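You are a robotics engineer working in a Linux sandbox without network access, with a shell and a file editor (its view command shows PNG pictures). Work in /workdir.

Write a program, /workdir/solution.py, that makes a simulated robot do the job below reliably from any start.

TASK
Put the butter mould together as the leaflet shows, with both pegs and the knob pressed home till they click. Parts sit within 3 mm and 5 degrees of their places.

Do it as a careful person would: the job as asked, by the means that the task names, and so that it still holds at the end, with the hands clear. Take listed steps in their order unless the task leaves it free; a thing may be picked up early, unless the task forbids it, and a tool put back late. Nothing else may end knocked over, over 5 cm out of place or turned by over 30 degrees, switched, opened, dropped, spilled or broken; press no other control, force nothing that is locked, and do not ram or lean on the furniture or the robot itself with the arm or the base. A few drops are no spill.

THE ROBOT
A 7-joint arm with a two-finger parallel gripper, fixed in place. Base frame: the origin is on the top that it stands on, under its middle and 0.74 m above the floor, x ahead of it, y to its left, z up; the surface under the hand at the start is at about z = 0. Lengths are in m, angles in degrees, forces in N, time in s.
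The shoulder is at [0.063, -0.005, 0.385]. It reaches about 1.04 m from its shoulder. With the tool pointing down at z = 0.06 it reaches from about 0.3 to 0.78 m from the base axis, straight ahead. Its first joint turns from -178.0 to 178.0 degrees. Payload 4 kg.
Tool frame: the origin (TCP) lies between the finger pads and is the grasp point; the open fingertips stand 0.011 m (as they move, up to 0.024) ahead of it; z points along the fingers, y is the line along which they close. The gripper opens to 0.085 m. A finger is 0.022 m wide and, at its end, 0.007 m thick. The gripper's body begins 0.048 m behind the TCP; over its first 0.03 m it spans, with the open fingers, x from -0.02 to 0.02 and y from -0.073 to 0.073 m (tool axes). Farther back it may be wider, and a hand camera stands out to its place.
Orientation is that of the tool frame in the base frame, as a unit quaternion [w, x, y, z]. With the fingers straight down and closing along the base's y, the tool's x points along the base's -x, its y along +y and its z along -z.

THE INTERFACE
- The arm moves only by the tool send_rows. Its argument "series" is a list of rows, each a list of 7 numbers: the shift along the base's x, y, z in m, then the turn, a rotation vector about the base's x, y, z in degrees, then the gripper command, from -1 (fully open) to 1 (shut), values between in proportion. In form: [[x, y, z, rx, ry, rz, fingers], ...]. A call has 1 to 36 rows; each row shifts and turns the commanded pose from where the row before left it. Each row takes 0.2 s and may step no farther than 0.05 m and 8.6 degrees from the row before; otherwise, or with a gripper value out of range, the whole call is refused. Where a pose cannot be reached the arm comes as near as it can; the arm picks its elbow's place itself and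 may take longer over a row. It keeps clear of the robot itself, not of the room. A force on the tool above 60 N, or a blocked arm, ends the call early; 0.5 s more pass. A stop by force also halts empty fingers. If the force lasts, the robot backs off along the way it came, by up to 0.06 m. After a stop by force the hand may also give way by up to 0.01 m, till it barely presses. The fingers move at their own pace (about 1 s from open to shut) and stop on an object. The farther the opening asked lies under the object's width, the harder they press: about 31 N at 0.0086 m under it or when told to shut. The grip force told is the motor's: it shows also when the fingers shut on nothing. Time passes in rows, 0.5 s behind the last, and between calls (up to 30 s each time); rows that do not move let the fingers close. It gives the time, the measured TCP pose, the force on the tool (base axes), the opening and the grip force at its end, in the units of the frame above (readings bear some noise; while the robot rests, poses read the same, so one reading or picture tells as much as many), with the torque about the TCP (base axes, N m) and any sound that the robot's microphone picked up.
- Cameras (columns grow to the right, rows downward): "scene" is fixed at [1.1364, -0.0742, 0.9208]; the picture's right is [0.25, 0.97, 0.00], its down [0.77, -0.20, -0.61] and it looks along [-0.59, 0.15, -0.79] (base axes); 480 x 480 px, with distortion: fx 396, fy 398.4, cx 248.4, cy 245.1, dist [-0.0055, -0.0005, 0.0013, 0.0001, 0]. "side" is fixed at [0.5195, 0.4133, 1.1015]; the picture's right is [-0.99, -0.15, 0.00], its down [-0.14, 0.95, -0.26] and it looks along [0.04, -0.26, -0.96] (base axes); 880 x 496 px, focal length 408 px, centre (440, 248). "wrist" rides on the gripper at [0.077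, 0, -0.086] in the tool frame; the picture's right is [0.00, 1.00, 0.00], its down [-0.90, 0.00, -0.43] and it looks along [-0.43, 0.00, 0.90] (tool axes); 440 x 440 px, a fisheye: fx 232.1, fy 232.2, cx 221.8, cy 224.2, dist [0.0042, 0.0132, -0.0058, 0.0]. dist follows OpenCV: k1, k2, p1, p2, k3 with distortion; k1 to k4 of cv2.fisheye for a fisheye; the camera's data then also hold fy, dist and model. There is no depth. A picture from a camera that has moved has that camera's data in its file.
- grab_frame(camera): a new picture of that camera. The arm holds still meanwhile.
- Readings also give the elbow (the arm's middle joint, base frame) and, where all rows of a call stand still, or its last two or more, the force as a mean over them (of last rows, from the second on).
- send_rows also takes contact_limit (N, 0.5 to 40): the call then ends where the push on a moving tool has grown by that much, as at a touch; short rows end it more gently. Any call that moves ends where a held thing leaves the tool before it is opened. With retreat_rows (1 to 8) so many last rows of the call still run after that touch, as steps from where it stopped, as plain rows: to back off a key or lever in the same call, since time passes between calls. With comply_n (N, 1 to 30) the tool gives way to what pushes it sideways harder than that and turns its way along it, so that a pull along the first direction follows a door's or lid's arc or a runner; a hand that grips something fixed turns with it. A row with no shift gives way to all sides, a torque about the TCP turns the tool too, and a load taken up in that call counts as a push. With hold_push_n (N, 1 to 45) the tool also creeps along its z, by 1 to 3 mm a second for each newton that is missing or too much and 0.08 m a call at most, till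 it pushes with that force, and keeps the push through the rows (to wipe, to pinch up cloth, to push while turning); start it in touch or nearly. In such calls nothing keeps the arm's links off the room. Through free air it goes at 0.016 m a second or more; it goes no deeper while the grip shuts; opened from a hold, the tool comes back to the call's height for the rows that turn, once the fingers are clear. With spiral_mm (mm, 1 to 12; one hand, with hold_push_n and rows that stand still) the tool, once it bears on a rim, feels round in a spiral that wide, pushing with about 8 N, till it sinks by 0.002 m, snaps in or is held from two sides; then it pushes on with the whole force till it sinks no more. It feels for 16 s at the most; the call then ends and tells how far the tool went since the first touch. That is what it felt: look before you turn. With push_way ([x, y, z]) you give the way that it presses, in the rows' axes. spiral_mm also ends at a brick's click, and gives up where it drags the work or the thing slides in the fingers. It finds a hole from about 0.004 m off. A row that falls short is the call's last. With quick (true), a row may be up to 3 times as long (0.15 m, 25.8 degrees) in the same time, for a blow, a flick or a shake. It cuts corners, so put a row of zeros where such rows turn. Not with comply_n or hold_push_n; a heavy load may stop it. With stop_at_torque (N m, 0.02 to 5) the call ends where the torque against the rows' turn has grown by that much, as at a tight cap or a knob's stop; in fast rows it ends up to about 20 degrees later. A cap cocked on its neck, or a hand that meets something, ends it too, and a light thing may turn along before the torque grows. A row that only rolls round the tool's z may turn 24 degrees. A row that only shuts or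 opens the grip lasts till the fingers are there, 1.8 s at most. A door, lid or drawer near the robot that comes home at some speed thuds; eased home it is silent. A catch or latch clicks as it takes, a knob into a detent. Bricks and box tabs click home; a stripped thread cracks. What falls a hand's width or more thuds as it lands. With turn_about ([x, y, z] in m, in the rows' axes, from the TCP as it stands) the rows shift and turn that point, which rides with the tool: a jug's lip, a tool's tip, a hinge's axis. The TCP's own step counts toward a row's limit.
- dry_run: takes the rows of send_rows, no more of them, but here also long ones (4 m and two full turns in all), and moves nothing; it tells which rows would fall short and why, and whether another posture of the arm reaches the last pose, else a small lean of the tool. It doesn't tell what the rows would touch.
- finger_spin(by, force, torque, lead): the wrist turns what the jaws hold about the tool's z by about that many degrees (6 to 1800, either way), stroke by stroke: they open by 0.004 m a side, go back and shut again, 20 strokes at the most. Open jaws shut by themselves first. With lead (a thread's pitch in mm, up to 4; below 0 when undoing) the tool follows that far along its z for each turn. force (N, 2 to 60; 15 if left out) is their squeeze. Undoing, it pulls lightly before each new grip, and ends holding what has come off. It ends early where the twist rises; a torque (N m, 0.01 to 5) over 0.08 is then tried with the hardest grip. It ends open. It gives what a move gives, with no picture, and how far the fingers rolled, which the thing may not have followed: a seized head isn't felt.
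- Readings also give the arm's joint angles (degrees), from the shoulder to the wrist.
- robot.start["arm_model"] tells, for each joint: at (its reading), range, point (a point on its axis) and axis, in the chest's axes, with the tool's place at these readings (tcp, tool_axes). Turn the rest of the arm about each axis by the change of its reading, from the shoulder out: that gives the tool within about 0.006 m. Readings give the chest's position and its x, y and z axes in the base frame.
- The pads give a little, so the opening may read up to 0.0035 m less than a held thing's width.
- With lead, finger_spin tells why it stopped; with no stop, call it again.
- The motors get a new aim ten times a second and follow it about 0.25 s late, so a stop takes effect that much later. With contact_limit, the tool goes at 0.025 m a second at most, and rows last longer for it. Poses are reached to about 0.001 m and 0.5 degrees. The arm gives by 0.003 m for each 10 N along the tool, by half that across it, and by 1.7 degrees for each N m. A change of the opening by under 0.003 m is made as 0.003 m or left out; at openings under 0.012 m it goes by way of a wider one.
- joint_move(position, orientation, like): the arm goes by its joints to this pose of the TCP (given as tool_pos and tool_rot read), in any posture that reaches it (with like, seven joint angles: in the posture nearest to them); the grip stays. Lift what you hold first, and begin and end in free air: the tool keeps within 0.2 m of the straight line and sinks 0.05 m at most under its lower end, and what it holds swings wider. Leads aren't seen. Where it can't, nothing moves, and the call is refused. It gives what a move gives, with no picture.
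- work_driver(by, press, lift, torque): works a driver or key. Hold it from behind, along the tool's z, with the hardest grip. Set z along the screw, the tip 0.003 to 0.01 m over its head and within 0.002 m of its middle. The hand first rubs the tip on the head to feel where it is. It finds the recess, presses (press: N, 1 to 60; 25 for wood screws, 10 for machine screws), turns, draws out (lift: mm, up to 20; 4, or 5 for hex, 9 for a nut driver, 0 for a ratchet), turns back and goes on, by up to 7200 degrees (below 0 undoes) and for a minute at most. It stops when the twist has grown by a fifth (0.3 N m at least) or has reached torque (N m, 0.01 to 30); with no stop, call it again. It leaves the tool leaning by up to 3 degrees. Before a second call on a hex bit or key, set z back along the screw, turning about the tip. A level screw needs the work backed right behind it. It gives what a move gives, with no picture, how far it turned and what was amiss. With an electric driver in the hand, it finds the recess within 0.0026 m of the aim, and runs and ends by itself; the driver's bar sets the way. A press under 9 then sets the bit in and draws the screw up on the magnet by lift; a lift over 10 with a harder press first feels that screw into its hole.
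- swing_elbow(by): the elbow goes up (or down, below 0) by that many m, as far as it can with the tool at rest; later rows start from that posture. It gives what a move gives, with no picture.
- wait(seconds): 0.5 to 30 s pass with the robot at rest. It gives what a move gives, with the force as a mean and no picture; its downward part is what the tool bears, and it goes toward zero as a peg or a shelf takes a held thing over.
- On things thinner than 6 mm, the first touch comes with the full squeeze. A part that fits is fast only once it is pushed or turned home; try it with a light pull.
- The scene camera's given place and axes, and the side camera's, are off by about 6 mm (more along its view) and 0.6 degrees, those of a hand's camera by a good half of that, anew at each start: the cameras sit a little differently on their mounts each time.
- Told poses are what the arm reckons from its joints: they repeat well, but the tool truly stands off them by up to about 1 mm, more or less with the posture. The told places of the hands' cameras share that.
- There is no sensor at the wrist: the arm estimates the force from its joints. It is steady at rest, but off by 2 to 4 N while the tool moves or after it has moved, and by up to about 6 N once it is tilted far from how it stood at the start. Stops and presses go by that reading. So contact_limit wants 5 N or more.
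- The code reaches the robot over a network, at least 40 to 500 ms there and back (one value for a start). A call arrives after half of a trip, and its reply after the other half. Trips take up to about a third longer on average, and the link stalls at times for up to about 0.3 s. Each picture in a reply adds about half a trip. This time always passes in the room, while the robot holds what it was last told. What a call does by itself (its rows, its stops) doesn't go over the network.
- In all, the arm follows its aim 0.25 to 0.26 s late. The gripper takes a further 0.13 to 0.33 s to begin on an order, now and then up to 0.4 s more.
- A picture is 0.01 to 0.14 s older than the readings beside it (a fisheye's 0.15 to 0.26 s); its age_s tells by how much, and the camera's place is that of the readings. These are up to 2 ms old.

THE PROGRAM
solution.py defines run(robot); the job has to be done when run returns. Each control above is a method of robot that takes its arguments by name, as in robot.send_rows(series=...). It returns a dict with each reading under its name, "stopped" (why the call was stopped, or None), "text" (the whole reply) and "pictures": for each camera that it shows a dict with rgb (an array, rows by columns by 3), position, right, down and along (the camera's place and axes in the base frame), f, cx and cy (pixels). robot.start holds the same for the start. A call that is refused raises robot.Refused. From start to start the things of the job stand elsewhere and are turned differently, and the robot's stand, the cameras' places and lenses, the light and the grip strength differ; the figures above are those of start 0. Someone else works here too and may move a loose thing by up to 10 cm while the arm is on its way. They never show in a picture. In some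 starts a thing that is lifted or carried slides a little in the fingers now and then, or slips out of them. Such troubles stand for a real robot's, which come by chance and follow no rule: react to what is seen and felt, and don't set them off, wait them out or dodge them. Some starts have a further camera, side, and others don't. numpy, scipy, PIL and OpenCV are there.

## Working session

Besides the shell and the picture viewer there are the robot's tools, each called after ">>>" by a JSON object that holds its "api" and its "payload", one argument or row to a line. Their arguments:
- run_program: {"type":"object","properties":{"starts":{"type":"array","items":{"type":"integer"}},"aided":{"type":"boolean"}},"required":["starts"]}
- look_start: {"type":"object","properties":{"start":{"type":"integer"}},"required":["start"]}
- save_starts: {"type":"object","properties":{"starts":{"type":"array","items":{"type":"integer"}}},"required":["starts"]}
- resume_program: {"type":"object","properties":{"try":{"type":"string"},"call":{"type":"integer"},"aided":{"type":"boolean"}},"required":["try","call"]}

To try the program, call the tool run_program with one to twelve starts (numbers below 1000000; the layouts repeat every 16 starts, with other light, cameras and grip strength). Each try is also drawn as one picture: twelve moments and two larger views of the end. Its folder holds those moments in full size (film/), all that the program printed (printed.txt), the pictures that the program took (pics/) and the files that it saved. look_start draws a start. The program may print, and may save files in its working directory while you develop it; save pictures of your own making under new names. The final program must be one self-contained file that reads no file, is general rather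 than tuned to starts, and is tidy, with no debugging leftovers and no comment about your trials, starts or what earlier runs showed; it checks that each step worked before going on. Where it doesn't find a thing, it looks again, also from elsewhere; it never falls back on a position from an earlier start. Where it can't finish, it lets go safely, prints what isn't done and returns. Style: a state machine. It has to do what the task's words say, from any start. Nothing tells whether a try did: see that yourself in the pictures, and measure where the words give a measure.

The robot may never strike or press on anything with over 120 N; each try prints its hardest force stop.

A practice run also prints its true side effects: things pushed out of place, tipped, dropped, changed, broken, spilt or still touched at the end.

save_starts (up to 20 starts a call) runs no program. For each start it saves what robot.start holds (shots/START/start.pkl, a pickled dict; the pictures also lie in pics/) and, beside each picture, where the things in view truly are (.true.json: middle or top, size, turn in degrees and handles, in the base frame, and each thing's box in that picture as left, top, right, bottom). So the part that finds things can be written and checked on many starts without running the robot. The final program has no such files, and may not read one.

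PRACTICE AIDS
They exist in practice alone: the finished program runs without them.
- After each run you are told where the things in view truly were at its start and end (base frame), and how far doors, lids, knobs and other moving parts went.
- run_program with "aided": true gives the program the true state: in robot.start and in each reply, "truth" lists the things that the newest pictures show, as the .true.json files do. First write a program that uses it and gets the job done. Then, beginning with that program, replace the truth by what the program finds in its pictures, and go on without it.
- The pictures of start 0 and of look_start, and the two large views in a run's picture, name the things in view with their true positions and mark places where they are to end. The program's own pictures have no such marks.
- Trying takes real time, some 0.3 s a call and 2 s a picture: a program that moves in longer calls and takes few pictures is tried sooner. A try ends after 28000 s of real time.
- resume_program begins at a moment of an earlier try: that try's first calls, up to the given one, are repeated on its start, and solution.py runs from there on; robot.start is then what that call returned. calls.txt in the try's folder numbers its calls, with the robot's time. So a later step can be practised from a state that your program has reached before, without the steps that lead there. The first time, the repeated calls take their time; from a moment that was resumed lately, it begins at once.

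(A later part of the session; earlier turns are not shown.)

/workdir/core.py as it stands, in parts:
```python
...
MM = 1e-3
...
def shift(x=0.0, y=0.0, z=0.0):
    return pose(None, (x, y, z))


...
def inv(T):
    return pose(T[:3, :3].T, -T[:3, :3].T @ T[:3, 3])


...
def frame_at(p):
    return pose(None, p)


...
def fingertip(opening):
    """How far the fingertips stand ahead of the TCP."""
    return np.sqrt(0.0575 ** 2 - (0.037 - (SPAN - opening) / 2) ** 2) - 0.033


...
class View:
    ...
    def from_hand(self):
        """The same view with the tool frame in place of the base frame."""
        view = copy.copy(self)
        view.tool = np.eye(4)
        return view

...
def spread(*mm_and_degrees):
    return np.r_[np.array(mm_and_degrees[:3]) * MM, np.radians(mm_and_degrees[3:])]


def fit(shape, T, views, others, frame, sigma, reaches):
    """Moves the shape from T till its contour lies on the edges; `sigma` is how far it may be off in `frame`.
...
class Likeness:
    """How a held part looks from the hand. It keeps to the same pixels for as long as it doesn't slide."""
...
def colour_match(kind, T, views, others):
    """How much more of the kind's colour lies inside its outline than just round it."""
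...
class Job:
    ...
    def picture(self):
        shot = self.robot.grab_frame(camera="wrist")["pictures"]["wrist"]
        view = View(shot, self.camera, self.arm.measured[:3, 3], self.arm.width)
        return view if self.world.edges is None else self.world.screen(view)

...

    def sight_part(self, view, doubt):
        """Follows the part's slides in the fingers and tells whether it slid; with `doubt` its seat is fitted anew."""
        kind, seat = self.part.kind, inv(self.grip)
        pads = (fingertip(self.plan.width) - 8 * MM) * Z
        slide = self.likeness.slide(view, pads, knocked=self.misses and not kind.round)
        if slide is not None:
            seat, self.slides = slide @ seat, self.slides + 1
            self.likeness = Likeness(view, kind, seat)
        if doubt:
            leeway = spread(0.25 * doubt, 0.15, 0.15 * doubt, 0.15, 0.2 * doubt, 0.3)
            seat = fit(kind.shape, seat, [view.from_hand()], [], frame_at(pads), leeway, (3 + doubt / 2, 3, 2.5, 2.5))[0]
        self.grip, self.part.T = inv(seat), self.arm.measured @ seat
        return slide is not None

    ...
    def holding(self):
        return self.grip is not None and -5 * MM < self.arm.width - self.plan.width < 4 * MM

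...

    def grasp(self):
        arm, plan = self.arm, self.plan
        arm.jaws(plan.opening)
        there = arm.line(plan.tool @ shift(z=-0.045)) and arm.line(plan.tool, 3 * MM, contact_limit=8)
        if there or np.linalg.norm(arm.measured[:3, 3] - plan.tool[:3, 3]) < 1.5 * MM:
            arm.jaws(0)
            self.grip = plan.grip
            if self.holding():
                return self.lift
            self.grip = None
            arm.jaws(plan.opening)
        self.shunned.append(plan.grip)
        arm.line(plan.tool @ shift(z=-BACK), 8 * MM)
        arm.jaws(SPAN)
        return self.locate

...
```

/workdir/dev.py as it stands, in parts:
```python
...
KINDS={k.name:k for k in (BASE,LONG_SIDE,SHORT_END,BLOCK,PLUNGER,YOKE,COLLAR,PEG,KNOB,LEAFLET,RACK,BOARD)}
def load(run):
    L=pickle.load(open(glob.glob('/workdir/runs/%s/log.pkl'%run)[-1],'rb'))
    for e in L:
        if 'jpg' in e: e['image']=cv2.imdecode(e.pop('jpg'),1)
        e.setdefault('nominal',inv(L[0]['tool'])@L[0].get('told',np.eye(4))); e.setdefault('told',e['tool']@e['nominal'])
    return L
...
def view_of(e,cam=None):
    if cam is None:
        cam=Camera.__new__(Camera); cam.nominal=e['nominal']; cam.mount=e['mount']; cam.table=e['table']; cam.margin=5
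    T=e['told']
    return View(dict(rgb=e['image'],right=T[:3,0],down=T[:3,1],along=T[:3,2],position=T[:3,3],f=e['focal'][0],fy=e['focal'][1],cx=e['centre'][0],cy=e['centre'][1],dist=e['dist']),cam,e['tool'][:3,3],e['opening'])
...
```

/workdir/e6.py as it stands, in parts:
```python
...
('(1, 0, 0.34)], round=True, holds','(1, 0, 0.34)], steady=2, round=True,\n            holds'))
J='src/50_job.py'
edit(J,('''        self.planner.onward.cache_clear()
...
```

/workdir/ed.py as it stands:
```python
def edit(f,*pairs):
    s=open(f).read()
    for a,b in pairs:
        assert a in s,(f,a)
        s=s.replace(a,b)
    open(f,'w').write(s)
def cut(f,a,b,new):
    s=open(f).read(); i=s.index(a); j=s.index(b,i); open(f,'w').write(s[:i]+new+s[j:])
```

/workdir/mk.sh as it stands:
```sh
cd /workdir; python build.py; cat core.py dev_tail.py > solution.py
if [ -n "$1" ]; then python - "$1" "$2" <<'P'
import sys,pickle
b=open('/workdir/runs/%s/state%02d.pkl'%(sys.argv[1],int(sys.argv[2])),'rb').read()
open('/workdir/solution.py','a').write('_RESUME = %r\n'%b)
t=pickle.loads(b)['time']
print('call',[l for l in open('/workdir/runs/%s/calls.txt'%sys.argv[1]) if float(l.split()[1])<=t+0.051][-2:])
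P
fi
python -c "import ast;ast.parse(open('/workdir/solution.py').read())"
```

View /workdir/v/ov.jpg

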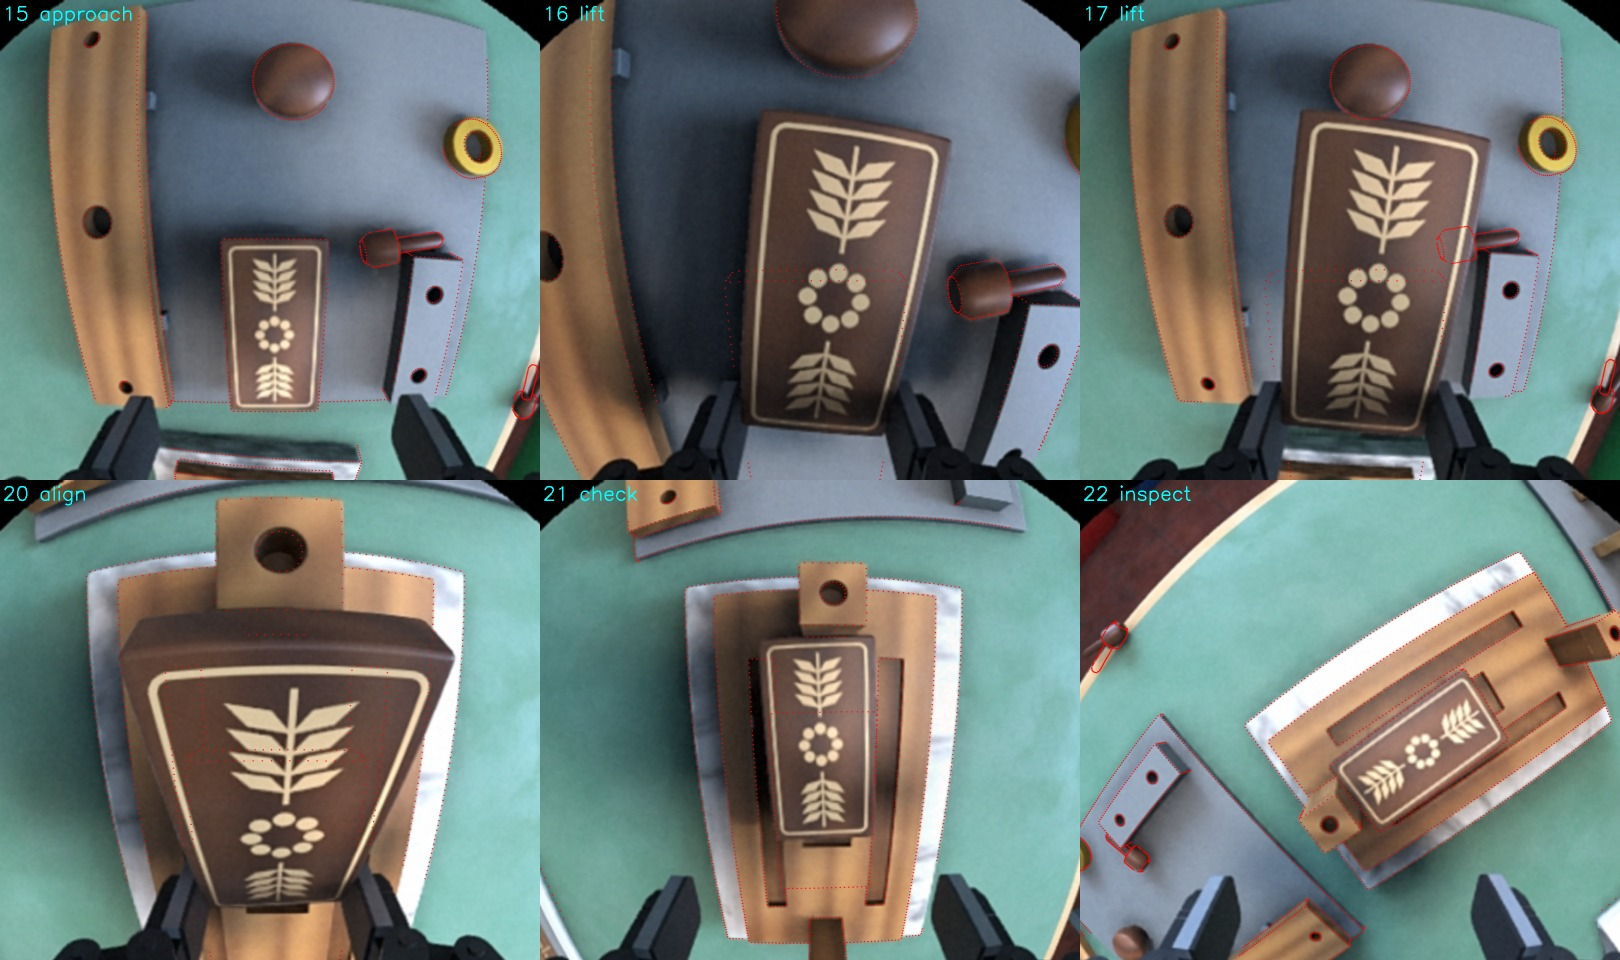

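```bash
cd /workdir; cat dev_tail.py | head -80; cat > g1.py <<'E'
from dev import *
import sys,os
rows=[]
for d in sorted(glob.glob('/workdir/runs/02[478]_start*')):
    run=os.path.basename(d)
    try: L=load(run)
    except Exception as x: continue
    for i,e in enumerate(L):
        if e['state']=='lift' and L[i-1]['state']!='lift':
            print(run,i,[k for k in e.keys()]); raise SystemExit
E
python g1.py
```

```text
# ================= development hooks (not part of the final program)
import resource as _rs, pickle as _pk, time as _time, os as _os, traceback as _tb
np.set_printoptions(precision=2, suppress=True, linewidth=220)
_LOG = []
_KINDS = {k.name: k for k in (BASE, LONG_SIDE, SHORT_END, BLOCK, PLUNGER, YOKE, COLLAR, PEG, KNOB, LEAFLET, RACK, BOARD)}
_TRUE = {'long side': 'long side', 'short end': 'short end', 'carved block': 'carved block', 'plunger': 'plunger', 'yoke': 'yoke', 'collar': 'stop collar', 'peg': 'yoke peg', 'knob': 'plunger knob'}
def _draw(v, items, sc=2):
    im = cv2.resize(np.clip(v.image[..., ::-1], 0, 255).astype(np.uint8), None, fx=sc, fy=sc, interpolation=cv2.INTER_CUBIC)
    for th in items:
        l, n = visible_contour(v, th.kind.shape, th.T, [o for o in items if o is not th])
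        for p in (v.project(apply(th.T, l)) + .5) * sc - .5:
            cv2.circle(im, (int(p[0] * 16), int(p[1] * 16)), 8, (0, 0, 255), -1, cv2.LINE_AA, 4)
    return im
def _d(T):
    d = pose_step(T); return np.r_[d[:3] * 1e3, np.degrees(d[3:])]
_run0, _init0 = Job.run, Job.__init__
def _init(self, robot):
    self.resumed = None
    if robot.start['time_s'] > 0.5:
        self.resumed = st = _pk.loads(_RESUME)
        robot.start = dict(robot.start, **{k: st['start'][k] for k in ('arm_model', 'chest position', 'pictures')})
    _init0(self, robot)
    if self.resumed:
        w = self.world; self.arm.set_datum(st['datum']); self.camera.__dict__.update(st['camera']); w.edges, w.rim = st['edges'], st['rim']
        w.mould.T, w.leaflet.T, w.boards[0].T, w.boards[1].T = st['fixed']
        for step in STEPS[:st['done']]: w.build_in([p for p in w.loose if p.kind is step.kind][0], step)
        w.loose = [Thing(_KINDS[n], T) for n, T in st['loose']]
Job.__init__ = _init
Job.done = property(lambda self: len(STEPS) - len(self.world.todo))
def _run(self):
    log = open('log.txt', 'w'); shots = []; robot = self.robot; world = self.world
    def say(*a): print(*a, file=log, flush=True)
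    send0, pic0, sp0, sm0, tr0, sh0, lo0, ip0 = self.arm.send, self.picture, self.sight_part, world.sight_mould, world.track, self.sight_hole, self.lower, self.in_place
    def send(series, **o):
        send0(series, **o); r = self.arm.reading
        extra = [l for l in r['text'].split('\n') if l and not l.startswith(('time_s', 'tool_', 'contact_', 'torque', 'gripper_', 'grasp_', 'joint a', 'elbow', 'chest', 'truth', 'mean force', 'joints allow', 'stops so far', 'stopped in row'))]
        if r['stopped'] or extra or len(series) == 2 and r['contact_force'][2] > 15 or 'hold_push_n' in o or len(series) != 2 and not self.arm.arrived(self.arm.aim) or (len(series) == 1 and self.arm.grip == 1):
            say('    send', len(series), {k: v for k, v in o.items() if k != 'push_way'}, 't%.0f' % r['time_s'], 'z%.1f' % (r['tool_pos'][2] * 1e3), 'off', (self.arm.measured[:3, 3] - self.arm.aim[:3, 3]).round(4) * 1e3, 'F', np.array(r['contact_force']), 'w%.1f' % (r['gripper_width'] * 1e3), 'STOP ' + str(r['stopped']).replace('the force on the tool changed by as much as was asked', 'touch').replace('stopped in ', '').split('; the comm')[0][:120] if r['stopped'] else '', ' | '.join(extra)[:300])
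    g0 = robot.grab_frame; truth = [None]
    class R:
        Refused = robot.Refused
        def grab_frame(_, **k):
            r = g0(**k); t = r.get('truth'); truth[0] = t['things'] if isinstance(t, dict) else t; return r
    self.robot = R()
    def true_of(th):
        c = [t for t in truth[0] or [] if t['name'] == _TRUE.get(th.kind.name)]
        if not c or th.T is None: return ''
        t = min(c, key=lambda t: np.linalg.norm(t['centre'] - th.middle))
        return 'TRUE-est %s tilt %s/%.1f yaw %s/%.1f' % (((t['centre'] - th.middle) * 1e3).round(1), t.get('tilt'), angle(th.T[:3, 2], Z), t['yaw'], heading(th.T[:3, 0]))
    def picture():
        v = pic0(); v.truth = truth[0]; shots.append(v); return v
    def sight_part(view, doubt):
        ok = sp0(view, doubt); (ok or doubt or self.visits['align'] < 0) and say('    part', 'SLID' if ok else '', _d(inv(self.grip) @ self.plan.grip).round(1), true_of(self.part)); return ok
    def sight_mould(views):
        T = world.mould.T; ok = sm0(views); d = _d(inv(T) @ world.mould.T)[[0, 1, 2, 5]]
        if not ok or np.abs(d).max() > 0.7: say('    mould', ok, d)
        return ok
    def sight_hole(view):
        e = sh0(view); say('    hole', e[:2] * 1e3); return e
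    def lower(h, aside):
        r = lo0(h, aside); say('    lowered', aside[:2] * 1e3, 'to %.1f: %.1f' % (h * 1e3, r * 1e3)); return r
    def in_place(T):
        ok = ip0(T); a = self.step.kind.apart(T, world.mould.T @ self.step.T); a[0] < 0.03 and say('    in_place', ok, '%.1f mm %.1f deg' % (a[0] * 1e3, a[1]), true_of(Thing(self.step.kind, world.mould.T @ self.step.T))); return ok
    def track(th, *a, **k):
        m = th.middle; s = tr0(th, *a, **k)
        if th is self.part or s < 1 or np.linalg.norm(th.middle - m) > 0.005: say('    track', th.kind.name, '%.2f' % s, (th.middle * 1e3).round(0), 'by', ((th.middle - m) * 1e3).round(0), true_of(th) or 'tilt %.1f' % angle(th.T[:3, 2], Z))
        return s
    self.arm.send, self.picture, self.sight_part, world.sight_mould, world.track, self.sight_hole, self.lower, self.in_place = send, picture, sight_part, sight_mould, track, sight_hole, lower, in_place
    sw0, re0, sb0 = self.arm.swing, world.recognise, world.sight_boards
    def recognise(th, views, p, guesses):
        s, T = re0(th, views, p, guesses); th = Thing(th.kind, T); say('    recog %.2f' % s, 'spot', (p * 1e3).round(0), len(views), 'views', None if th.T is None else ((th.middle * 1e3).round(0), 'on mould', (apply(inv(world.mould.T), th.middle) * 1e3).round(0), 'up', th.T[2, :3].round(2)), true_of(th) or [((np.array(t['centre']) * 1e3).round(0), t.get('tilt')) for t in truth[0] or [] if t['name'] == _TRUE.get(th.kind.name)]); return s, T
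    def sight_boards(views, p):
        old = [b.T for b in world.boards]; sb0(views, p)
        for T, b in zip(old, world.boards):
            if T is not None and np.abs(_d(inv(T) @ b.T)).max() > 1.5: say('    board', b.kind.name, _d(inv(T) @ b.T)[[0, 1, 5]])
    world.recognise, world.sight_boards = recognise, sight_boards
    rng = np.random.default_rng(int(abs(robot.start['tool_pos'][1]) * 1e6 + robot.start['pictures']['wrist']['rgb'].sum() % 1000 if 'rgb' in robot.start['pictures']['wrist'] else 0)); phase = [None]; built = list(range(self.done))
    def forced(name):
024_start101 16 ['n', 'state', 'nominal', 'focal', 'centre', 'dist', 'tool', 'opening', 'mount', 'table', 'grip', 'plan_grip', 'width', 'part', 'placed', 'built', 'spot', 'things', 'truth', 'edges', 'rim', 'image', 'told']
```

```bash
cd /workdir; tail -n +81 dev_tail.py | cut -c1-260; sed -n '/^class View/,/^def grow/p' src/30_vision.py
```

```text
        arm = self.arm
        if name == 'begin_step': phase[0] = rng.choice(['carry', 'mid', 'align', 'align', 'low']) if self.done in _DROP and rng.random() < _RATE else None
        if self.grip is None or name != {'carry': 'carry', 'mid': 'carry', 'align': 'align', 'low': 'align'}.get(phase[0]): return False
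        say('FORCED DROP', phase[0]); trail.append('DROP-' + phase[0]); rows = np.zeros((2, 6))
        if phase[0] == 'mid':
            to = (world.mould.middle - self.part.middle) * (1, 1, 0); arm.rise(0.07); arm.line(moved(arm.aim, to * rng.uniform(0.2, 0.8))); rows[:, :3] = unit(to) * 0.02
        if phase[0] == 'low': arm.line(self.hover(self.step.depth + rng.uniform(0.006, 0.025)), 8 * MM)
        phase[0] = None; arm.grip = min(1 - 2 * (arm.width + 0.006) / SPAN, 1) if arm.width < 0.078 else -1.0; arm.send(list(rows) + [np.zeros(6)] * 3); arm.aim = arm.measured
        if name == 'align': arm.rise(0.03)
        return True
    def swing(T, q):
        ok = sw0(T, q)
        if not ok or np.abs(self.arm.joints - q).max() > 15: say('    swing', ok, q.round(0), self.arm.joints, self.arm.reading['stopped'], 'w%.1f' % (self.arm.width * 1e3))
        return ok
    self.arm.swing = swing
    count = [0]; trail = []
    def wrapped(name):
        f = getattr(self, name)
        def g():
            t0 = _time.process_time()
            say(name, self.part.kind.name if self.part else '', 't%.1f' % self.arm.reading['time_s'], 'pic', count[0])
            if name == 'begin_step':
                trail.append('|')
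                _pk.dump(dict(start={k: (robot.start[k] if k != 'pictures' else {'wrist': {q: robot.start[k]['wrist'][q] for q in ('position', 'right', 'down', 'along')}}) for k in ('arm_model', 'chest position', 'pictures')}, datum=self.arm.datum, camera=self
            elif self.visits[name] > 1 and name in ('survey', 'calibrate', 'locate', 'align', 'insert', 'press') or name in ('search', 'inspect', 'recover', 'lay_down', 'put_aside', 'give_up', 'seek_mould', 'make_room', 'drag'): trail.append(name)
            try:
                nxt = self.recover if forced(name) else f()
                if name == 'assess' and self.done in _DRAG and self.dropped and nxt is self.plan_grip and not self.visits['drag']: nxt = self.drag
                if name == 'end_step': built.append(self.done - 1)
                if _DROP and self.grip is None and nxt and (self.visits['search'] > 2 or self.visits['inspect'] > 7 or self.visits['make_room'] > 5 or self.visits['locate'] > 9) and name != 'end_step':
                    say('SKIP'); trail.append('SKIP'); nxt = self.give_up
            except Exception: say(_tb.format_exc()); trail.append('EXC'); raise
            finally:
                for v in shots:
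                    items = world.things()
                    if self.grip is not None: items = [t for t in items if t is not self.part] + [Thing(self.part.kind, v.tool @ inv(self.grip))]
                    _LOG.append(dict(n=count[0], state=name, jpg=cv2.imencode('.png', v.raw)[1], nominal=self.camera.nominal, focal=v.focal, centre=v.centre, dist=v.dist, tool=v.tool, opening=v.opening, mount=self.camera.mount, table=self.camera.table, grip=se
                    count[0] += 1
                del shots[:]
            if name == 'plan_grip' and self.plan: say('    plan %.1f' % self.plan.cost, 'direct', len(self.plan.targets.poses) == self.plan.targets.final, 'w%.0f open %.0f' % (self.plan.width * 1e3, self.plan.opening * 1e3), 'tilt %.0f' % angle(self.plan.tool[
            if name == 'carry' and self.stance and self.stance.tool is not None: say('    stance %.1f tilt %.0f early %.0f' % (self.stance.cost, angle(self.stance.tool[:3, 2], -Z), self.early * 1e3))
            if name == 'calibrate': say('    mount', _d(self.camera.mount), 'datum %.2f' % (self.arm.datum * 1e3), 'missing', [t.kind.name for t in [world.leaflet, *world.boards, *world.loose] if t.T is None])
            if name == 'align' and self.grip is not None: say('    held', true_of(self.part))
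            if name == 'insert' and self.grip is not None: say('    at', _d(inv(world.mould.T @ self.goal) @ self.arm.measured @ inv(self.grip)).round(1))
            say('    cpu %.1f' % (_time.process_time() - t0)) if _time.process_time() - t0 > 6 else None
            if len(trail) > _TRAIL and name != 'give_up': return self.give_up
            return nxt
        g.__name__ = name
        return g
    for name in _STATES: setattr(self, name, wrapped(name))
    if self.resumed: self.survey = self.begin_step
    try: _run0(self)
    except Exception: say(_tb.format_exc()); print(_tb.format_exc()[-600:])
    finally:
        _pk.dump(_LOG, open('log.pkl', 'wb')); print(' '.join(trail), 't%.0f' % self.arm.reading['time_s'], 'MB', _rs.getrusage(0).ru_maxrss // 1024)
Job.run = _run
_v0 = View.__init__
def _vi(self, picture, camera, tcp, opening):
    _v0(self, picture, camera, tcp, opening); self.raw = np.asarray(picture['rgb'], np.uint8); self.opening = opening
View.__init__ = _vi
_names = [n for n in Job.__dict__ if not n.startswith('_') and n != 'done']
_STATES = _names[_names.index('survey'):]
_DROP, _RATE, _DRAG = (), 1.0, ()
_TRAIL = 45
class View:
    """One picture of the hand's fisheye camera. `free` pixels look past the hand; `clear` ones show no drawings either."""

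    def __init__(self, picture, camera, tcp, opening):
        self.camera, self.tool = camera, pose(axes_of(picture) @ camera.nominal[:3, :3].T, tcp)
        self.focal = np.array([picture["f"], picture.get("fy", picture["f"])], float)
        self.centre = np.array([picture["cx"], picture["cy"]], float)
        self.dist = np.asarray(picture["dist"], float)
        self.image, self.lined = cv2.GaussianBlur(np.asarray(picture["rgb"], np.float32), (0, 0), 0.6), False
        fingers = self.silhouette(hand(round(opening / MM))[0].pieces, self.tool, camera.margin)
        rows, columns = np.indices(fingers.shape)
        self.free = self.clear = np.pad(~fingers[4:-4, 4:-4], 4)
        self.free &= np.hypot(columns - self.centre[0], rows - self.centre[1]) < 0.53 * fingers.shape[1]

    @property
    def T(self):
        return self.tool @ self.camera.nominal @ self.camera.mount

    @property
    def eye(self):
        return self.T[:3, 3]

    @property
    def down(self):
        """How far down lies from the fingers' way, in degrees about the line along which they close."""
        return heading((-self.tool[2, 2], -self.tool[2, 0]))

    def from_hand(self):
        """The same view with the tool frame in place of the base frame."""
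        view = copy.copy(self)
        view.tool = np.eye(4)
        return view

    def lens(self, a):
        d, a2 = self.dist, a * a
        return a * (1 + a2 * (d[0] + a2 * (d[1] + a2 * (d[2] + a2 * d[3]))))

    def project(self, P):
        x, y, z = np.moveaxis(apply(inv(self.T), P), -1, 0)
        r = np.maximum(np.hypot(x, y), 1e-12)
        s = self.lens(np.minimum(np.arctan2(r, z), 1.6)) / r
        return np.stack([x * s, y * s], -1) * self.focal + self.centre

    def rays(self, q):
        m, angles = (q - self.centre) / self.focal, np.linspace(0, 1.5, 200)
        a = np.interp(np.linalg.norm(m, axis=1), self.lens(angles), angles)
        return np.c_[unit(m) * np.sin(a)[:, None], np.cos(a)] @ self.T[:3, :3].T

    def pixel(self, q):
        return tuple(np.moveaxis(np.clip(np.rint(q[..., ::-1]), 0, np.array(self.free.shape) - 1).astype(int), -1, 0))

    def sees(self, q):
        return self.clear[self.pixel(q)]

    def silhouette(self, pieces, T, grown=0):
        mask = np.zeros(self.image.shape[:2], np.uint8)
        for piece in pieces:
            q = np.rint(self.project(apply(T, piece.outline)) * 8).astype(np.int32)
            cv2.fillConvexPoly(mask, cv2.convexHull(q), 1, shift=3)
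        return grow(mask, grown)

    def parted(self):
        """The same view without its thin bright lines, and with nothing but them."""
        plain, lines = copy.copy(self), copy.copy(self)
        plain.image = cv2.morphologyEx(self.image, cv2.MORPH_OPEN, cv2.getStructuringElement(cv2.MORPH_ELLIPSE, (9, 9)))
        lines.image, lines.lined = self.image - plain.image, True
        return plain, lines

    def slopes(self):
        """The squared slope at each pixel, as a vector of twice its angle and as a number."""
        level = np.sqrt(self.image + 10)
        across, down = cv2.Sobel(level, -1, 1, 0) / 8, cv2.Sobel(level, -1, 0, 1) / 8
        return np.dstack([(across ** 2 - down ** 2).sum(2), (2 * across * down).sum(2)]), (across ** 2 + down ** 2).sum(2)

    def grain(self):
        """The direction of the edge at each pixel, as a vector of twice its angle that is short where there is none."""
        return self.slopes[0] / (self.slopes[1][..., None] + 0.2 ** 2)

    def edges(self):
        """The places and normals of the picture's edge points, and a map that numbers the nearest at each half pixel."""
        doubled = cv2.GaussianBlur(self.slopes[0], (0, 0), 0.6)
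        strength = np.linalg.norm(doubled, axis=2) ** 0.5
        strong = (strength > 0.13) & self.clear
        a = np.arctan2(*doubled[strong].T[::-1]) / 2
        q, normal = np.argwhere(strong)[:, ::-1], np.c_[np.cos(a), np.sin(a)]
        before, here, after = (sample(strength, q + k * normal) for k in (-1, 0, 1))
        q = q + (0.5 * (before - after) / np.minimum(before - 2 * here + after, -1e-6))[:, None] * normal
        q, normal = (array[(here >= before) & (here > after)] for array in (q, normal))
        number = np.full(2 * np.array(strong.shape), -1, np.int32)
        number[tuple(np.rint(2 * q).astype(int).T[::-1])] = np.arange(len(q))
        return q, normal, number[tuple(ndimage.distance_transform_edt(number < 0, None, False, True))]

    def colours(self):
        """How well each pixel suits each material."""
        level = np.log((cv2.GaussianBlur(self.image, (0, 0), 0.6) + 6) / (self.camera.table + 6)).astype(np.float32)
        red, blue = level[..., 0] - level[..., 1], level[..., 2] - level[..., 1]
        glare = soft(self.image[..., 0] - min(238, 1.72 * self.camera.table[0]), 4)
        table = soft(0.15 - red, 0.025) * soft(blue + 0.15, 0.03) * (1 - glare)
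        warm = soft(red - blue - 0.42 + 0.07 * glare + 0.1 * soft(-0.2 - level[..., 1], 0.05), 0.03)
        dark = soft(blue + 0.45 * red - 0.13, 0.03) * (1 - glare)
        yellow = soft(-blue - 0.62 * red, 0.03)
        grey = (1 - table) * (1 - warm)
        cream = glare * (0.5 + 0.5 * soft(0.03 - blue, 0.02))
        maps = dict(table=table, wood=warm, beech=np.maximum(warm * (1 - 0.5 * dark), cream),
                    carved=np.maximum(warm * (0.6 + 0.4 * dark), cream), walnut=warm * (0.1 + 0.9 * dark),
                    brass=np.maximum(warm * (0.3 * (1 - dark) + 0.7 * yellow), 0.9 * glare),
                    white=grey * np.maximum(soft(level[..., 0] - 0.45, 0.05), glare) + 0.4 * warm,
                    slate=grey * (1 - 0.3 * glare) + 0.6 * warm)
        return {name: suits.astype(np.float16) for name, suits in maps.items()}


def grow(mask, by):
```

```bash
cd /workdir; cat > g1.py <<'E'
from dev import *
import sys,os
rows=[]
for d in sorted(glob.glob('/workdir/runs/02[478]_start*'))[int(sys.argv[1])::2]:
    run=os.path.basename(d)
    try: L=load(run)
    except Exception as x: continue
    for i,e in enumerate(L):
        if e['state']=='lift' and L[i-1]['state']!='lift':
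            v=view_of(e); kind=KINDS[e['part']]; seat=inv(e['plan_grip']); h=v.from_hand()
            pads=(fingertip(e['width'])-8*MM)*Z
            out=[]
            for dx in (0,-20,20,-45,45):
                s0=shift(x=dx*MM)@seat
                T,s=fit(kind.shape,s0,[h],[],frame_at(pads),spread(1,1,.5,1,1,2),(8,6,5,4,3,2.5))
                c=colour_match(kind,v.tool@T,[v],[])
                out+= [s,c]
            rows.append((run,i,kind.name,out))
pickle.dump(rows,open('v/g1_%s.pkl'%sys.argv[1],'wb'))
E
(python g1.py 0 & python g1.py 1; wait) 2>&1 | tail -5
python - <<'E'
import pickle,numpy as np
np.set_printoptions(precision=2,suppress=True,linewidth=200)
R=pickle.load(open('/workdir/v/g1_0.pkl','rb'))+pickle.load(open('/workdir/v/g1_1.pkl','rb'))
for k in sorted({r[2] for r in R}):
    rr=[r for r in R if r[2]==k]; A=np.array([r[3] for r in rr])
    print(k,len(rr),'support',np.percentile(A[:,0],[0,10,50,100]),'colour',np.percentile(A[:,1],[0,10,50,100]),'| off20 s',np.percentile(A[:,[2,4]],[50,90,100]),'off45 s',np.percentile(A[:,[6,8]],[50,90,100]))
    for r in sorted(rr,key=lambda r:r[3][0])[:3]: print('    ',r[0],r[1],np.array(r[3]))
E
```

```text
carved block 28 support [0.07 0.38 0.5  0.61] colour [0.13 0.29 0.8  0.89] | off20 s [0.16 0.21 0.29] off45 s [0.13 0.2  0.26]
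     028_start202 16 [ 0.07  0.3   0.05  0.16  0.07  0.34  0.03 -0.15  0.05  0.63]
     028_start203 16 [ 0.15  0.26  0.08 -0.1   0.2   0.46  0.08 -0.42  0.26  0.63]
     027_start121 16 [0.32 0.83 0.19 0.38 0.12 0.45 0.15 0.13 0.1  0.28]
collar 27 support [0.27 0.56 0.73 0.8 ] colour [0.43 0.78 0.87 0.93] | off20 s [0.05 0.1  0.13] off45 s [0.02 0.05 0.08]
     028_start206 129 [ 0.27  0.43  0.13 -0.21  0.08  0.14  0.04 -0.    0.04  0.  ]
     027_start121 102 [ 0.5   0.75  0.12  0.18  0.04  0.16  0.05 -0.14  0.   -0.  ]
     027_start126 138 [ 0.52  0.79  0.1   0.17  0.03  0.15  0.02 -0.13  0.02 -0.04]
knob 29 support [0.35 0.42 0.53 0.74] colour [0.41 0.51 0.72 0.82] | off20 s [0.02 0.04 0.1 ] off45 s [0.03 0.07 0.23]
     027_start126 147 [ 0.35  0.52  0.02 -0.19  0.03  0.12  0.06 -0.02  0.01 -0.  ]
     027_start124 116 [ 0.39  0.46  0.03 -0.14  0.02  0.12  0.01 -0.03  0.01 -0.  ]
     024_start112 113 [ 0.41  0.74  0.04 -0.05  0.03  0.07  0.03 -0.07  0.03 -0.  ]
long side 53 support [0.37 0.43 0.51 0.64] colour [0.74 0.81 0.85 0.89] | off20 s [0.22 0.27 0.36] off45 s [0.12 0.32 0.4 ]
     027_start121 25 [0.37 0.83 0.31 0.59 0.2  0.54 0.32 0.41 0.1  0.43]
     028_start206 25 [0.41 0.87 0.16 0.58 0.19 0.6  0.2  0.42 0.1  0.45]
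     028_start207 25 [0.41 0.87 0.2  0.53 0.24 0.56 0.17 0.2  0.1  0.44]
peg 85 support [0.   0.35 0.59 0.81] colour [0.07 0.39 0.68 0.94] | off20 s [0.1  0.19 0.3 ] off45 s [0.02 0.08 0.2 ]
     024_start113 79 [ 0.    0.66  0.22  0.12  0.03  0.09  0.1   0.    0.05 -0.01]
     024_start112 90 [ 0.24  0.54  0.22 -0.05  0.05 -0.1   0.   -0.    0.   -0.  ]
     028_start208 79 [ 0.24  0.67  0.06 -0.24  0.16 -0.06  0.02 -0.14  0.09 -0.01]
plunger 28 support [0.38 0.59 0.67 0.74] colour [0.33 0.79 0.84 0.94] | off20 s [0.12 0.18 0.24] off45 s [0.07 0.14 0.2 ]
     027_start126 88 [ 0.38  0.86  0.08  0.33  0.06  0.17  0.02  0.33  0.1  -0.18]
     027_start126 83 [ 0.54  0.33  0.01 -0.    0.08  0.16  0.   -0.19  0.06  0.12]
     027_start126 67 [0.57 0.91 0.14 0.45 0.13 0.63 0.06 0.11 0.08 0.44]
short end 54 support [0.4  0.56 0.69 0.89] colour [0.82 0.84 0.87 0.94] | off20 s [0.16 0.25 0.43] off45 s [0.13 0.22 0.37]
     027_start123 52 [0.4  0.84 0.1  0.49 0.18 0.57 0.12 0.13 0.14 0.38]
     027_start126 58 [ 0.44  0.9   0.07  0.34  0.07  0.58  0.08 -0.1   0.05  0.31]
     028_start201 52 [ 0.49  0.92  0.12  0.38  0.11  0.58  0.04 -0.09  0.05  0.34]
yoke 27 support [0.56 0.64 0.68 0.71] colour [0.56 0.68 0.87 0.9 ] | off20 s [0.3  0.33 0.38] off45 s [0.25 0.27 0.29]
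     024_start111 70 [0.56 0.85 0.29 0.7  0.22 0.75 0.18 0.66 0.06 0.52]
     027_start122 77 [0.61 0.89 0.3  0.68 0.3  0.79 0.25 0.63 0.27 0.68]
     027_start121 70 [0.64 0.58 0.28 0.57 0.31 0.68 0.15 0.51 0.14 0.41]
```

```bash
cd /workdir; cp -r src src_old6; grep -n "shunned" src/45_plan.py; python - <<'E'
from ed import *
f='src/50_job.py'
edit(f,
('''    def sight_part(self, view, doubt):
        """Follows the part's slides in the fingers and tells whether it slid; with `doubt` its seat is fitted anew."""
        kind, seat = self.part.kind, inv(self.grip)
        pads = (fingertip(self.plan.width) - 8 * MM) * Z
''','''    def pads(self):
        return (fingertip(self.plan.width) - 8 * MM) * Z

    def sight_grip(self):
        """Notes how the part looks in the fingers, and tells whether they have it where it was to be taken.

        The width is proof enough for a round part, and for one that has been tried for twice already.
        """
        kind, seat, view = self.part.kind, inv(self.grip), self.picture()
        self.likeness = Likeness(view, kind, seat)
        if kind.round or self.visits["grasp"] > 2:
            return True
        leeway = spread(1, 1, 0.5, 1, 1, 2)
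        return fit(kind.shape, seat, [view.from_hand()], [], frame_at(self.pads()), leeway, (8, 6, 5, 4, 3, 2.5))[1] > 0.29

    def sight_part(self, view, doubt):
        """Follows the part's slides in the fingers and tells whether it slid; with `doubt` its seat is fitted anew."""
        kind, seat, pads = self.part.kind, inv(self.grip), self.pads()
'''),
('''    def grasp(self):
        arm, plan''','''    def grasp(self):
        """Shuts the fingers on the part, and backs off if they don't have it as planned."""
        arm, plan'''),
('''            if self.holding():
                return self.lift
''','''            if self.holding() and self.sight_grip():
                return self.lift
'''),
('''        arm = self.arm
        self.likeness, self.misses, self.slides = Likeness(self.picture(), self.part.kind, inv(self.grip)), 0, 0
''','''        arm, self.misses, self.slides = self.arm, 0, 0
'''))
E
sh mk.sh; sed -n '/def choose_grip/,/def choose_drag/p' src/45_plan.py; awk 'length>125{print FILENAME": "FNR": "length}' core.py
```

```text
123:    def fetch(self, part, T, targets, shunned=(), limit=np.inf, slack=0.2):
126:        own = own + sum(4.0 * (np.abs(G - grip).max((1, 2)) < 0.14) for grip in shunned)
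191:    def choose_grip(self, part, step, shunned=()):
196:                best = self.fetch(part, part.T, targets, shunned, best.cost if best else np.inf) or best
    def choose_grip(self, part, step, shunned=()):
        """The best grip on the part: one that takes it to its place, or else to the table for a better one."""
        best = None
        for regrips, targets in enumerate(self.ways(part, step)):
            if targets.final or not best:
                best = self.fetch(part, part.T, targets, shunned, best.cost if best else np.inf) or best
            if best and best.cost < 24 * (regrips + 1):
                break
        return best

    def put(self, part, grip, width, targets):
        """The best stance for letting go of the held part at one of the targets, turning it no more than need be."""
        costs = targets.costs + [apart(T, part.T)[1] / 500 for T in targets.poses]
        least = self.bounds(part, targets.poses, costs, grip[None], np.array([width]))[0]
        return self.best_stance(part, targets.poses @ grip, least, costs, width)

    def put_down(self, part, grip, width):
        """The best stance for laying the held part on the table, or else for setting it down just as it is held."""
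        stance = self.put(part, grip, width, self.aside(part))
        if stance.tool is not None:
            return stance
        poses = []
        for spot, yaw in itertools.product(self.free_spots(part), range(0, 360, 30)):
            T = tool_pose(np.r_[spot, 0], yaw) @ inv(grip)
            poses.append(moved(T, max(-apply(T, part.kind.corners)[:, 2].min(), fingertip(width) + 2 * MM) * Z))
        return self.put(part, grip, width, Targets(self, part, np.array(poses), np.zeros(len(poses)), 0))

    def choose_drag(self, part):
core.py: 395: 128
core.py: 399: 129
core.py: 881: 128
core.py: 930: 127
core.py: 1128: 127
core.py: 1767: 126
```

```bash
cd /workdir; for n in 395 399 881 930 1128 1767; do sed -n "$((n-1)),$((n+1))p" core.py; echo; done; python -m pyflakes core.py 2>&1 | head
```

```text
PEG = Kind("peg", Shape(1.5).lathe([(2.6, 0), (4, 2.5), (4, 27.8)]).lathe([(9, 27.8), (9, 40.2), (6, 44.4)]).circle(6, 44.4),
           "walnut", rests=[X, Z, -Z], round=True, holds=holds(Y, 18, 0, z=34) + holds(Y, 8, 3, z=14) + holds(Z, 45, 2, z=22.2))
COLLAR = Kind("collar", Shape(2).tube(8.5, [(15.2, 0), (15.9, 0.7), (15.9, 11.3), (15.2, 12)]), "brass",

              holds=holds(Y, 32, 0, z=6) + holds(Z, 12, 2, z=6))
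KNOB = Kind("knob", Shape(2).lathe([(12.8, 0), (12.8, 12)]).lathe([(10.7, 1), (17.7, 14.3), (17.7, 23.6), (9.5, 28.6), (1, 29)]),
            "walnut", rests=[Z, X, -Z, (1, 0, 0.34)], steady=2, round=True,

    for side in (-2.2, 2.2):
        ratio = np.log((sample(other.image, u[i, j] + side * across[i]) + 12) / (sample(view.image, q + side * normal)[i] + 12))
        sides.append(np.exp(-0.5 * (ratio.mean(1) / 0.5) ** 2 - 1.5 * ratio.var(1) / 0.08 ** 2))

        about = (np.linalg.norm(local - kind.middle, axis=1) < 1.3 * kind.radius + 0.01).sum()
        against = sum(kind.shape.hides(apply(back, cloud), apply(back, eye), 1.5 * MM).sum() for eye, cloud in self.sights) / 3
        return float((explained - against) / (about + against + kind.radius / (2.5 * MM)))

        allowed = self.inland(chart.grid) > (-0.025 if kind.round else 0.012)
        proposals = [(score, T, 0.1 * rest ** 0.5) for rest, level in itertools.product(rests, LEVELS[:2 if kind.holds else 1])
                     for score, T in chart.propose(kind, rest, level, storeys, allowed, 8)]

            T = yoke @ frame_at(pivot) @ spin(Z, degrees) @ frame_at(-pivot)
            T, support = fit(YOKE.shape, T, [view], [self.part], T, spread(1, 1, 0.05, 0.02, 0.02, 1), (6, 5, 4, 3, 2.5, 2.5))
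            found.append((support - 0.01 * abs(degrees), T))
python3.13: No module named pyflakes
```

>>> {"api": "run_program", "payload": {
  "starts": [202,203]
}}

```text
start 202: the program ran to its end; ended at 1325 s after 648 calls; force stops 0; side effects: none; picture: runs/029_start202/film.png
truly, at the start (base frame, m): butter mould base middle [0.522, 0.037, 0.045], turned 129.0 degrees; long side middle [0.691, -0.18, 0.04], turned 128.0 degrees; short end middle [0.777, -0.114, 0.037], turned 128.0 degrees; long side middle [0.734, -0.147, 0.04], turned 128.0 degrees; short end middle [0.819, -0.08, 0.037], turned 128.0 degrees; carved block middle [0.387, 0.207, 0.018], turned 135.0 degrees; plunger middle [0.255, 0.409, 0.044], turned 26.0 degrees; yoke middle [0.281, 0.189, 0.022], turned 135.0 degrees; stop collar middle [0.388, 0.356, 0.014], turned 47.0 degrees; yoke peg middle [0.575, 0.311, 0.009], turned 21.0 degrees; yoke peg middle [0.402, 0.288, 0.017], turned 57.0 degrees; plunger knob middle [0.305, 0.301, 0.023], turned -28.0 degrees; butter board middle [0.343, 0.251, 0.013], turned 135.0 degrees
truly, at the end (base frame, m): butter mould base middle [0.522, 0.037, 0.045], turned 129.0 degrees; long side middle [0.547, 0.058, 0.058], turned 129.0 degrees; short end middle [0.558, -0.006, 0.061], turned -141.0 degrees; long side middle [0.498, 0.017, 0.058], turned 129.0 degrees; short end middle [0.487, 0.081, 0.061], turned 39.0 degrees; carved block middle [0.522, 0.038, 0.036], turned 129.0 degrees; plunger middle [0.522, 0.038, 0.09], turned -50.0 degrees; yoke middle [0.522, 0.038, 0.096], turned 129.0 degrees; stop collar middle [0.522, 0.037, 0.108], turned 78.0 degrees; yoke peg middle [0.462, 0.112, 0.097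], turned -67.0 degrees; yoke peg middle [0.583, -0.037, 0.097], turned 117.0 degrees; plunger knob middle [0.522, 0.038, 0.137], turned -25.0 degrees; butter board middle [0.343, 0.251, 0.013], turned 135.0 degrees; slotted board middle [0.755, -0.13, 0.009], turned 128.0 degrees
The butter mould is put together.
| | | | | | | recover inspect recover inspect | lay_down locate recover inspect | inspect | recover inspect recover inspect | | t1325 MB 307

start 203: the program ran to its end; ended at 803 s after 472 calls; force stops 0; side effects: none; picture: runs/029_start203/film.png
truly, at the start (base frame, m): butter mould base middle [0.482, 0.149, 0.045], turned 140.0 degrees; long side middle [0.676, -0.094, 0.04], turned 140.0 degrees; short end middle [0.745, -0.012, 0.037], turned 140.0 degrees; long side middle [0.71, -0.053, 0.04], turned 140.0 degrees; short end middle [0.78, 0.03, 0.037], turned 140.0 degrees; carved block middle [0.349, 0.319, 0.018], turned 134.0 degrees; plunger middle [0.182, 0.483, 0.044], turned -134.0 degrees; yoke middle [0.243, 0.303, 0.022], turned 134.0 degrees; stop collar middle [0.348, 0.405, 0.014], turned 32.0 degrees; yoke peg middle [0.429, 0.358, 0.031], turned 134.0 degrees; yoke peg middle [0.51, 0.421, 0.009], turned 22.0 degrees; plunger knob middle [0.333, 0.468, 0.023], turned -125.0 degrees; butter board middle [0.306, 0.364, 0.013], turned 134.0 degrees
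truly, at the end (base frame, m): butter mould base middle [0.482, 0.149, 0.045], turned 140.0 degrees; long side middle [0.503, 0.173, 0.058], turned 140.0 degrees; short end middle [0.525, 0.113, 0.061], turned -130.0 degrees; long side middle [0.462, 0.125, 0.058], turned 140.0 degrees; short end middle [0.44, 0.185, 0.061], turned -130.0 degrees; carved block middle [0.482, 0.149, 0.036], turned 140.0 degrees; plunger middle [0.482, 0.149, 0.09], turned 139.0 degrees; yoke middle [0.482, 0.149, 0.096], turned 140.0 degrees; stop collar middle [0.482, 0.149, 0.108], turned 36.0 degrees; yoke peg middle [0.555, 0.087, 0.097], turned 132.0 degrees; yoke peg middle [0.409, 0.211, 0.097], turned 17.0 degrees; plunger knob middle [0.482, 0.149, 0.137], turned -129.0 degrees; butter board middle [0.306, 0.364, 0.013], turned 134.0 degrees; slotted board middle [0.728, -0.032, 0.009], turned 140.0 degrees
The butter mould is put together.
| | | | | | | | | | inspect | | t803 MB 244
```

```bash
cd /workdir; sed -n 1,40p runs/029_start202/log.txt | cut -c1-170; echo ......; grep -n -B7 -A3 "^recover" runs/029_start202/log.txt | cut -c1-230
```

```text
survey  t0.0 pic 0
    cpu 33.4
calibrate  t30.8 pic 7
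    mount [-1.39 -0.42  1.72 -0.1   0.25  0.22] datum -0.06 missing []
begin_step  t105.3 pic 13
choose  t105.3 pic 13
locate carved block t105.3 pic 13
    track carved block 1.60 [387. 207.  18.] by [-1.  0.  0.] tilt 0.0
assess carved block t117.8 pic 15
plan_grip carved block t117.8 pic 15
    plan 1.4 direct True w51 open 61 tilt 0 tcp [-0.  0. 28.]
approach carved block t117.8 pic 15
grasp carved block t129.3 pic 16
    send 1 {} t139 z36.5 off [0.  0.1 0.5] F [-0.2  0.5  1.3] w51.2  
lift carved block t138.8 pic 17
    part  [ 0.2  0.2  0.2 -0.   0.2 -0. ] 
carry carved block t143.9 pic 18
    stance 0.7 tilt 0 early 3
align carved block t149.2 pic 18
    held 
insert carved block t156.1 pic 21
    lowered [0. 0.] to 3.0: 3.1
    at [ 0.3 -0.2  3.1 -0.1 -0.3 -0. ]
release carved block t159.3 pic 21
check carved block t165.0 pic 21
    in_place True 0.4 mm 0.3 deg 
end_step carved block t165.0 pic 22
begin_step carved block t165.0 pic 22
choose carved block t165.0 pic 22
locate long side t165.0 pic 22
    track long side 1.55 [ 691. -180.   40.] by [-1.  0.  1.] tilt 0.0
assess long side t177.8 pic 24
plan_grip long side t177.8 pic 24
    plan 0.2 direct True w12 open 22 tilt 0 tcp [-0.  0. 63.]
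approach long side t177.8 pic 24
grasp long side t186.0 pic 25
    send 1 {} t195 z71.6 off [0.  0.3 0.2] F [ 0.3 -0.6  3.6] w12.0  
lift long side t195.4 pic 26
    part  [ 0.  -0.   0.  -0.   0.1  0. ] 
carry long side t200.3 pic 27
......
153-plan_grip yoke t481.0 pic 69
154-    plan 1.7 direct True w50 open 60 tilt 0 tcp [ 0.  0. -8.]
155-approach yoke t481.0 pic 69
156-grasp yoke t491.5 pic 70
157-    send 1 {} t501 z37.1 off [ 0.3 -0.   0.5] F [ 0.9 -0.7  0.8] w49.9  
158-lift yoke t501.3 pic 71
159-    send 7 {} t506 z109.8 off [-0.1  0.1 -0.5] F [-0.2 -0.4 -0.2] w38.7 STOP row 7: the held thing left the tool 
160:recover yoke t506.4 pic 71
161-    send 1 {} t507 z109.7 off [ 0.   0.  -0.1] F [-0.4  0.   0. ] w0.0  
162-inspect yoke t511.7 pic 71
163-    board butter board [0.67 4.02 0.81]
--
172-grasp yoke t559.8 pic 78
173-    send 1 {} t569 z35.6 off [ 0.1 -0.2 -0.1] F [0.6 0.  0.9] w49.9  
174-lift yoke t569.3 pic 79
175-    part  [ 0.3  0.1 -0.8 -0.  -0.1  0.1] 
176-carry yoke t574.2 pic 80
177-    send 5 {} t577 z197.4 off [-0.3 -0.4  0.3] F [0.6 0.5 0.8] w38.7 STOP row 5: the held thing left the tool heard: thud
178-    stance 1.4 tilt 0 early 5
179:recover yoke t576.6 pic 80
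180-    send 1 {} t578 z197.3 off [ 0.   0.1 -0.1] F [0.8 0.6 0.8] w0.0  
181-inspect yoke t582.1 pic 80
182-    recog 1.53 spot [280. 188.  20.] 6 views (array([280., 188.,  22.]), 'on mould', array([270.,  93.,  22.]), 'up', array([ 0., -0.,  1.])) []
--
230-grasp peg t779.1 pic 101
231-    send 1 {} t789 z28.4 off [-0.3 -0.1  0.1] F [-0.5 -1.7  3.5] w17.7  
232-lift peg t788.8 pic 102
233-    part  [-0.5  0.  -0.   0.   0.   0. ] 
234-carry peg t794.0 pic 103
235-    swing False [  22.   60.    0.   73.   45.   82. -139.] [-29.7  43.1  -6.2  96.1 -12.   61.7 -30.6] the held thing left the tool; the commanded pose is now the measured one w0.0
236-    stance 7.2 tilt 52 early 14
237:recover peg t799.3 pic 103
238-    send 1 {} t800 z175.1 off [-0.4 -0.6 -0.2] F [-0.6  1.   1.2] w0.0  
239-inspect peg t805.0 pic 103
240-    recog 1.82 spot [434. -85.  20.] 6 views (array([427., -86.,   9.]), 'on mould', array([-35., 151.,   9.]), 'up', array([-1.  ,  0.  , -0.01])) []
--
326-grasp collar t1082.3 pic 134
327-    send 1 {} t1091 z33.9 off [-0.   0.3  0.3] F [-0.9 -0.1  2.5] w32.0  
328-lift collar t1091.4 pic 135
329-    part  [-0.1  0.1 -0.1 -0.  -0.1 -0. ] 
330-carry collar t1096.3 pic 136
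331-    send 5 {} t1098 z204.0 off [-0.3 -0.   0.4] F [ 0.9 -0.9  0.7] w0.0 STOP row 5: the held thing left the tool heard: thud
332-    stance 0.6 tilt 0 early 4
333:recover collar t1098.5 pic 136
334-    send 1 {} t1100 z204.0 off [0.  0.1 0. ] F [ 0.9 -0.8  0.9] w0.0  
335-inspect collar t1104.1 pic 136
336-    recog 1.69 spot [387. 356.  20.] 6 views (array([389., 356.,  14.]), 'on mould', array([331., -99.,  14.]), 'up', array([-0.,  0., -1.])) []
--
342-grasp collar t1142.2 pic 143
343-    send 1 {} t1151 z33.8 off [ 0.3 -0.   0.1] F [ 0.2 -0.1  2.8] w32.0  
344-lift collar t1151.4 pic 144
345-    part  [ 0.1  0.1 -0.1 -0.  -0.4 -0. ] 
346-carry collar t1156.3 pic 145
347-    send 5 {} t1158 z195.0 off [-0.1 -0.1 -8.6] F [ 0.5 -0.2 -0.1] w0.0 STOP row 4: the held thing left the tool heard: thud
348-    stance 0.6 tilt 0 early 4
349:recover collar t1158.5 pic 145
350-    send 1 {} t1159 z194.9 off [ 0.   0.  -0.1] F [ 0.4 -0.1  0.2] w0.0  
351-inspect collar t1163.8 pic 145
352-    recog 1.70 spot [389. 356.  20.] 6 views (array([390., 355.,  14.]), 'on mould', array([330., -99.,  14.]), 'up', array([-0., -0.,  1.])) []
```

```bash
cd /workdir; sed -n 8,32p runs/029_start203/log.txt | cut -c1-170; grep -n -B14 -A6 "^inspect" runs/029_start203/log.txt | cut -c1-200
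```

```text
    track carved block 1.58 [349. 319.  18.] by [-1. -0.  0.] tilt 0.0
assess carved block t111.4 pic 15
plan_grip carved block t111.4 pic 15
    plan 1.4 direct True w51 open 61 tilt 0 tcp [-0.  0. 28.]
approach carved block t111.4 pic 15
grasp carved block t122.9 pic 16
    send 1 {} t132 z36.4 off [-0.1  0.1  0.4] F [-0.3 -1.8  2.5] w50.8  
lift carved block t131.5 pic 17
    part  [-0.1  0.1  0.2 -0.   0.2  0. ] 
carry carved block t135.9 pic 18
    stance 0.7 tilt 0 early 3
align carved block t140.8 pic 18
    held 
insert carved block t146.3 pic 21
    lowered [0. 0.] to 3.0: 3.0
    at [-0.2  0.2  3.  -0.1 -0.3  0.2]
release carved block t149.1 pic 21
check carved block t154.3 pic 21
    in_place True 0.5 mm 0.3 deg 
end_step carved block t154.3 pic 22
begin_step carved block t154.3 pic 22
choose carved block t154.3 pic 22
locate long side t154.3 pic 22
    track long side 1.51 [675. -94.  40.] by [-0.  1.  0.] tilt 0.0
assess long side t165.6 pic 24
247-grasp collar t662.2 pic 97
248-    send 1 {} t671 z33.4 off [-0.1 -0.1 -0. ] F [-0.2 -0.8  2.7] w32.0  
249-lift collar t670.8 pic 98
250-    part  [-0.2  0.1 -0.  -0.  -0.   0. ] 
251-carry collar t675.2 pic 99
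252-    stance 0.6 tilt 0 early 4
253-align collar t680.8 pic 99
254-    mould True [ 0.11  0.82 -0.16 -0.21]
255-    held 
256-insert collar t685.5 pic 102
257-    lowered [0. 0.] to 4.0: 3.3
258-    at [-0.1  0.2  3.3  0.  -0.2 -0.1]
259-release collar t691.3 pic 102
260-check collar t696.4 pic 102
261:inspect collar t696.4 pic 103
262-    recog 1.17 spot [482. 148.  80.] 6 views (array([482., 148., 108.]), 'on mould', array([ -0.,  -0., 108.]), 'up', array([-0.04, -0.02,  1.  ])) []
263-    cpu 16.6
264-assess collar t711.6 pic 109
265-    in_place True 0.5 mm 2.3 deg 
266-end_step collar t711.6 pic 109
267-begin_step collar t711.6 pic 109
```

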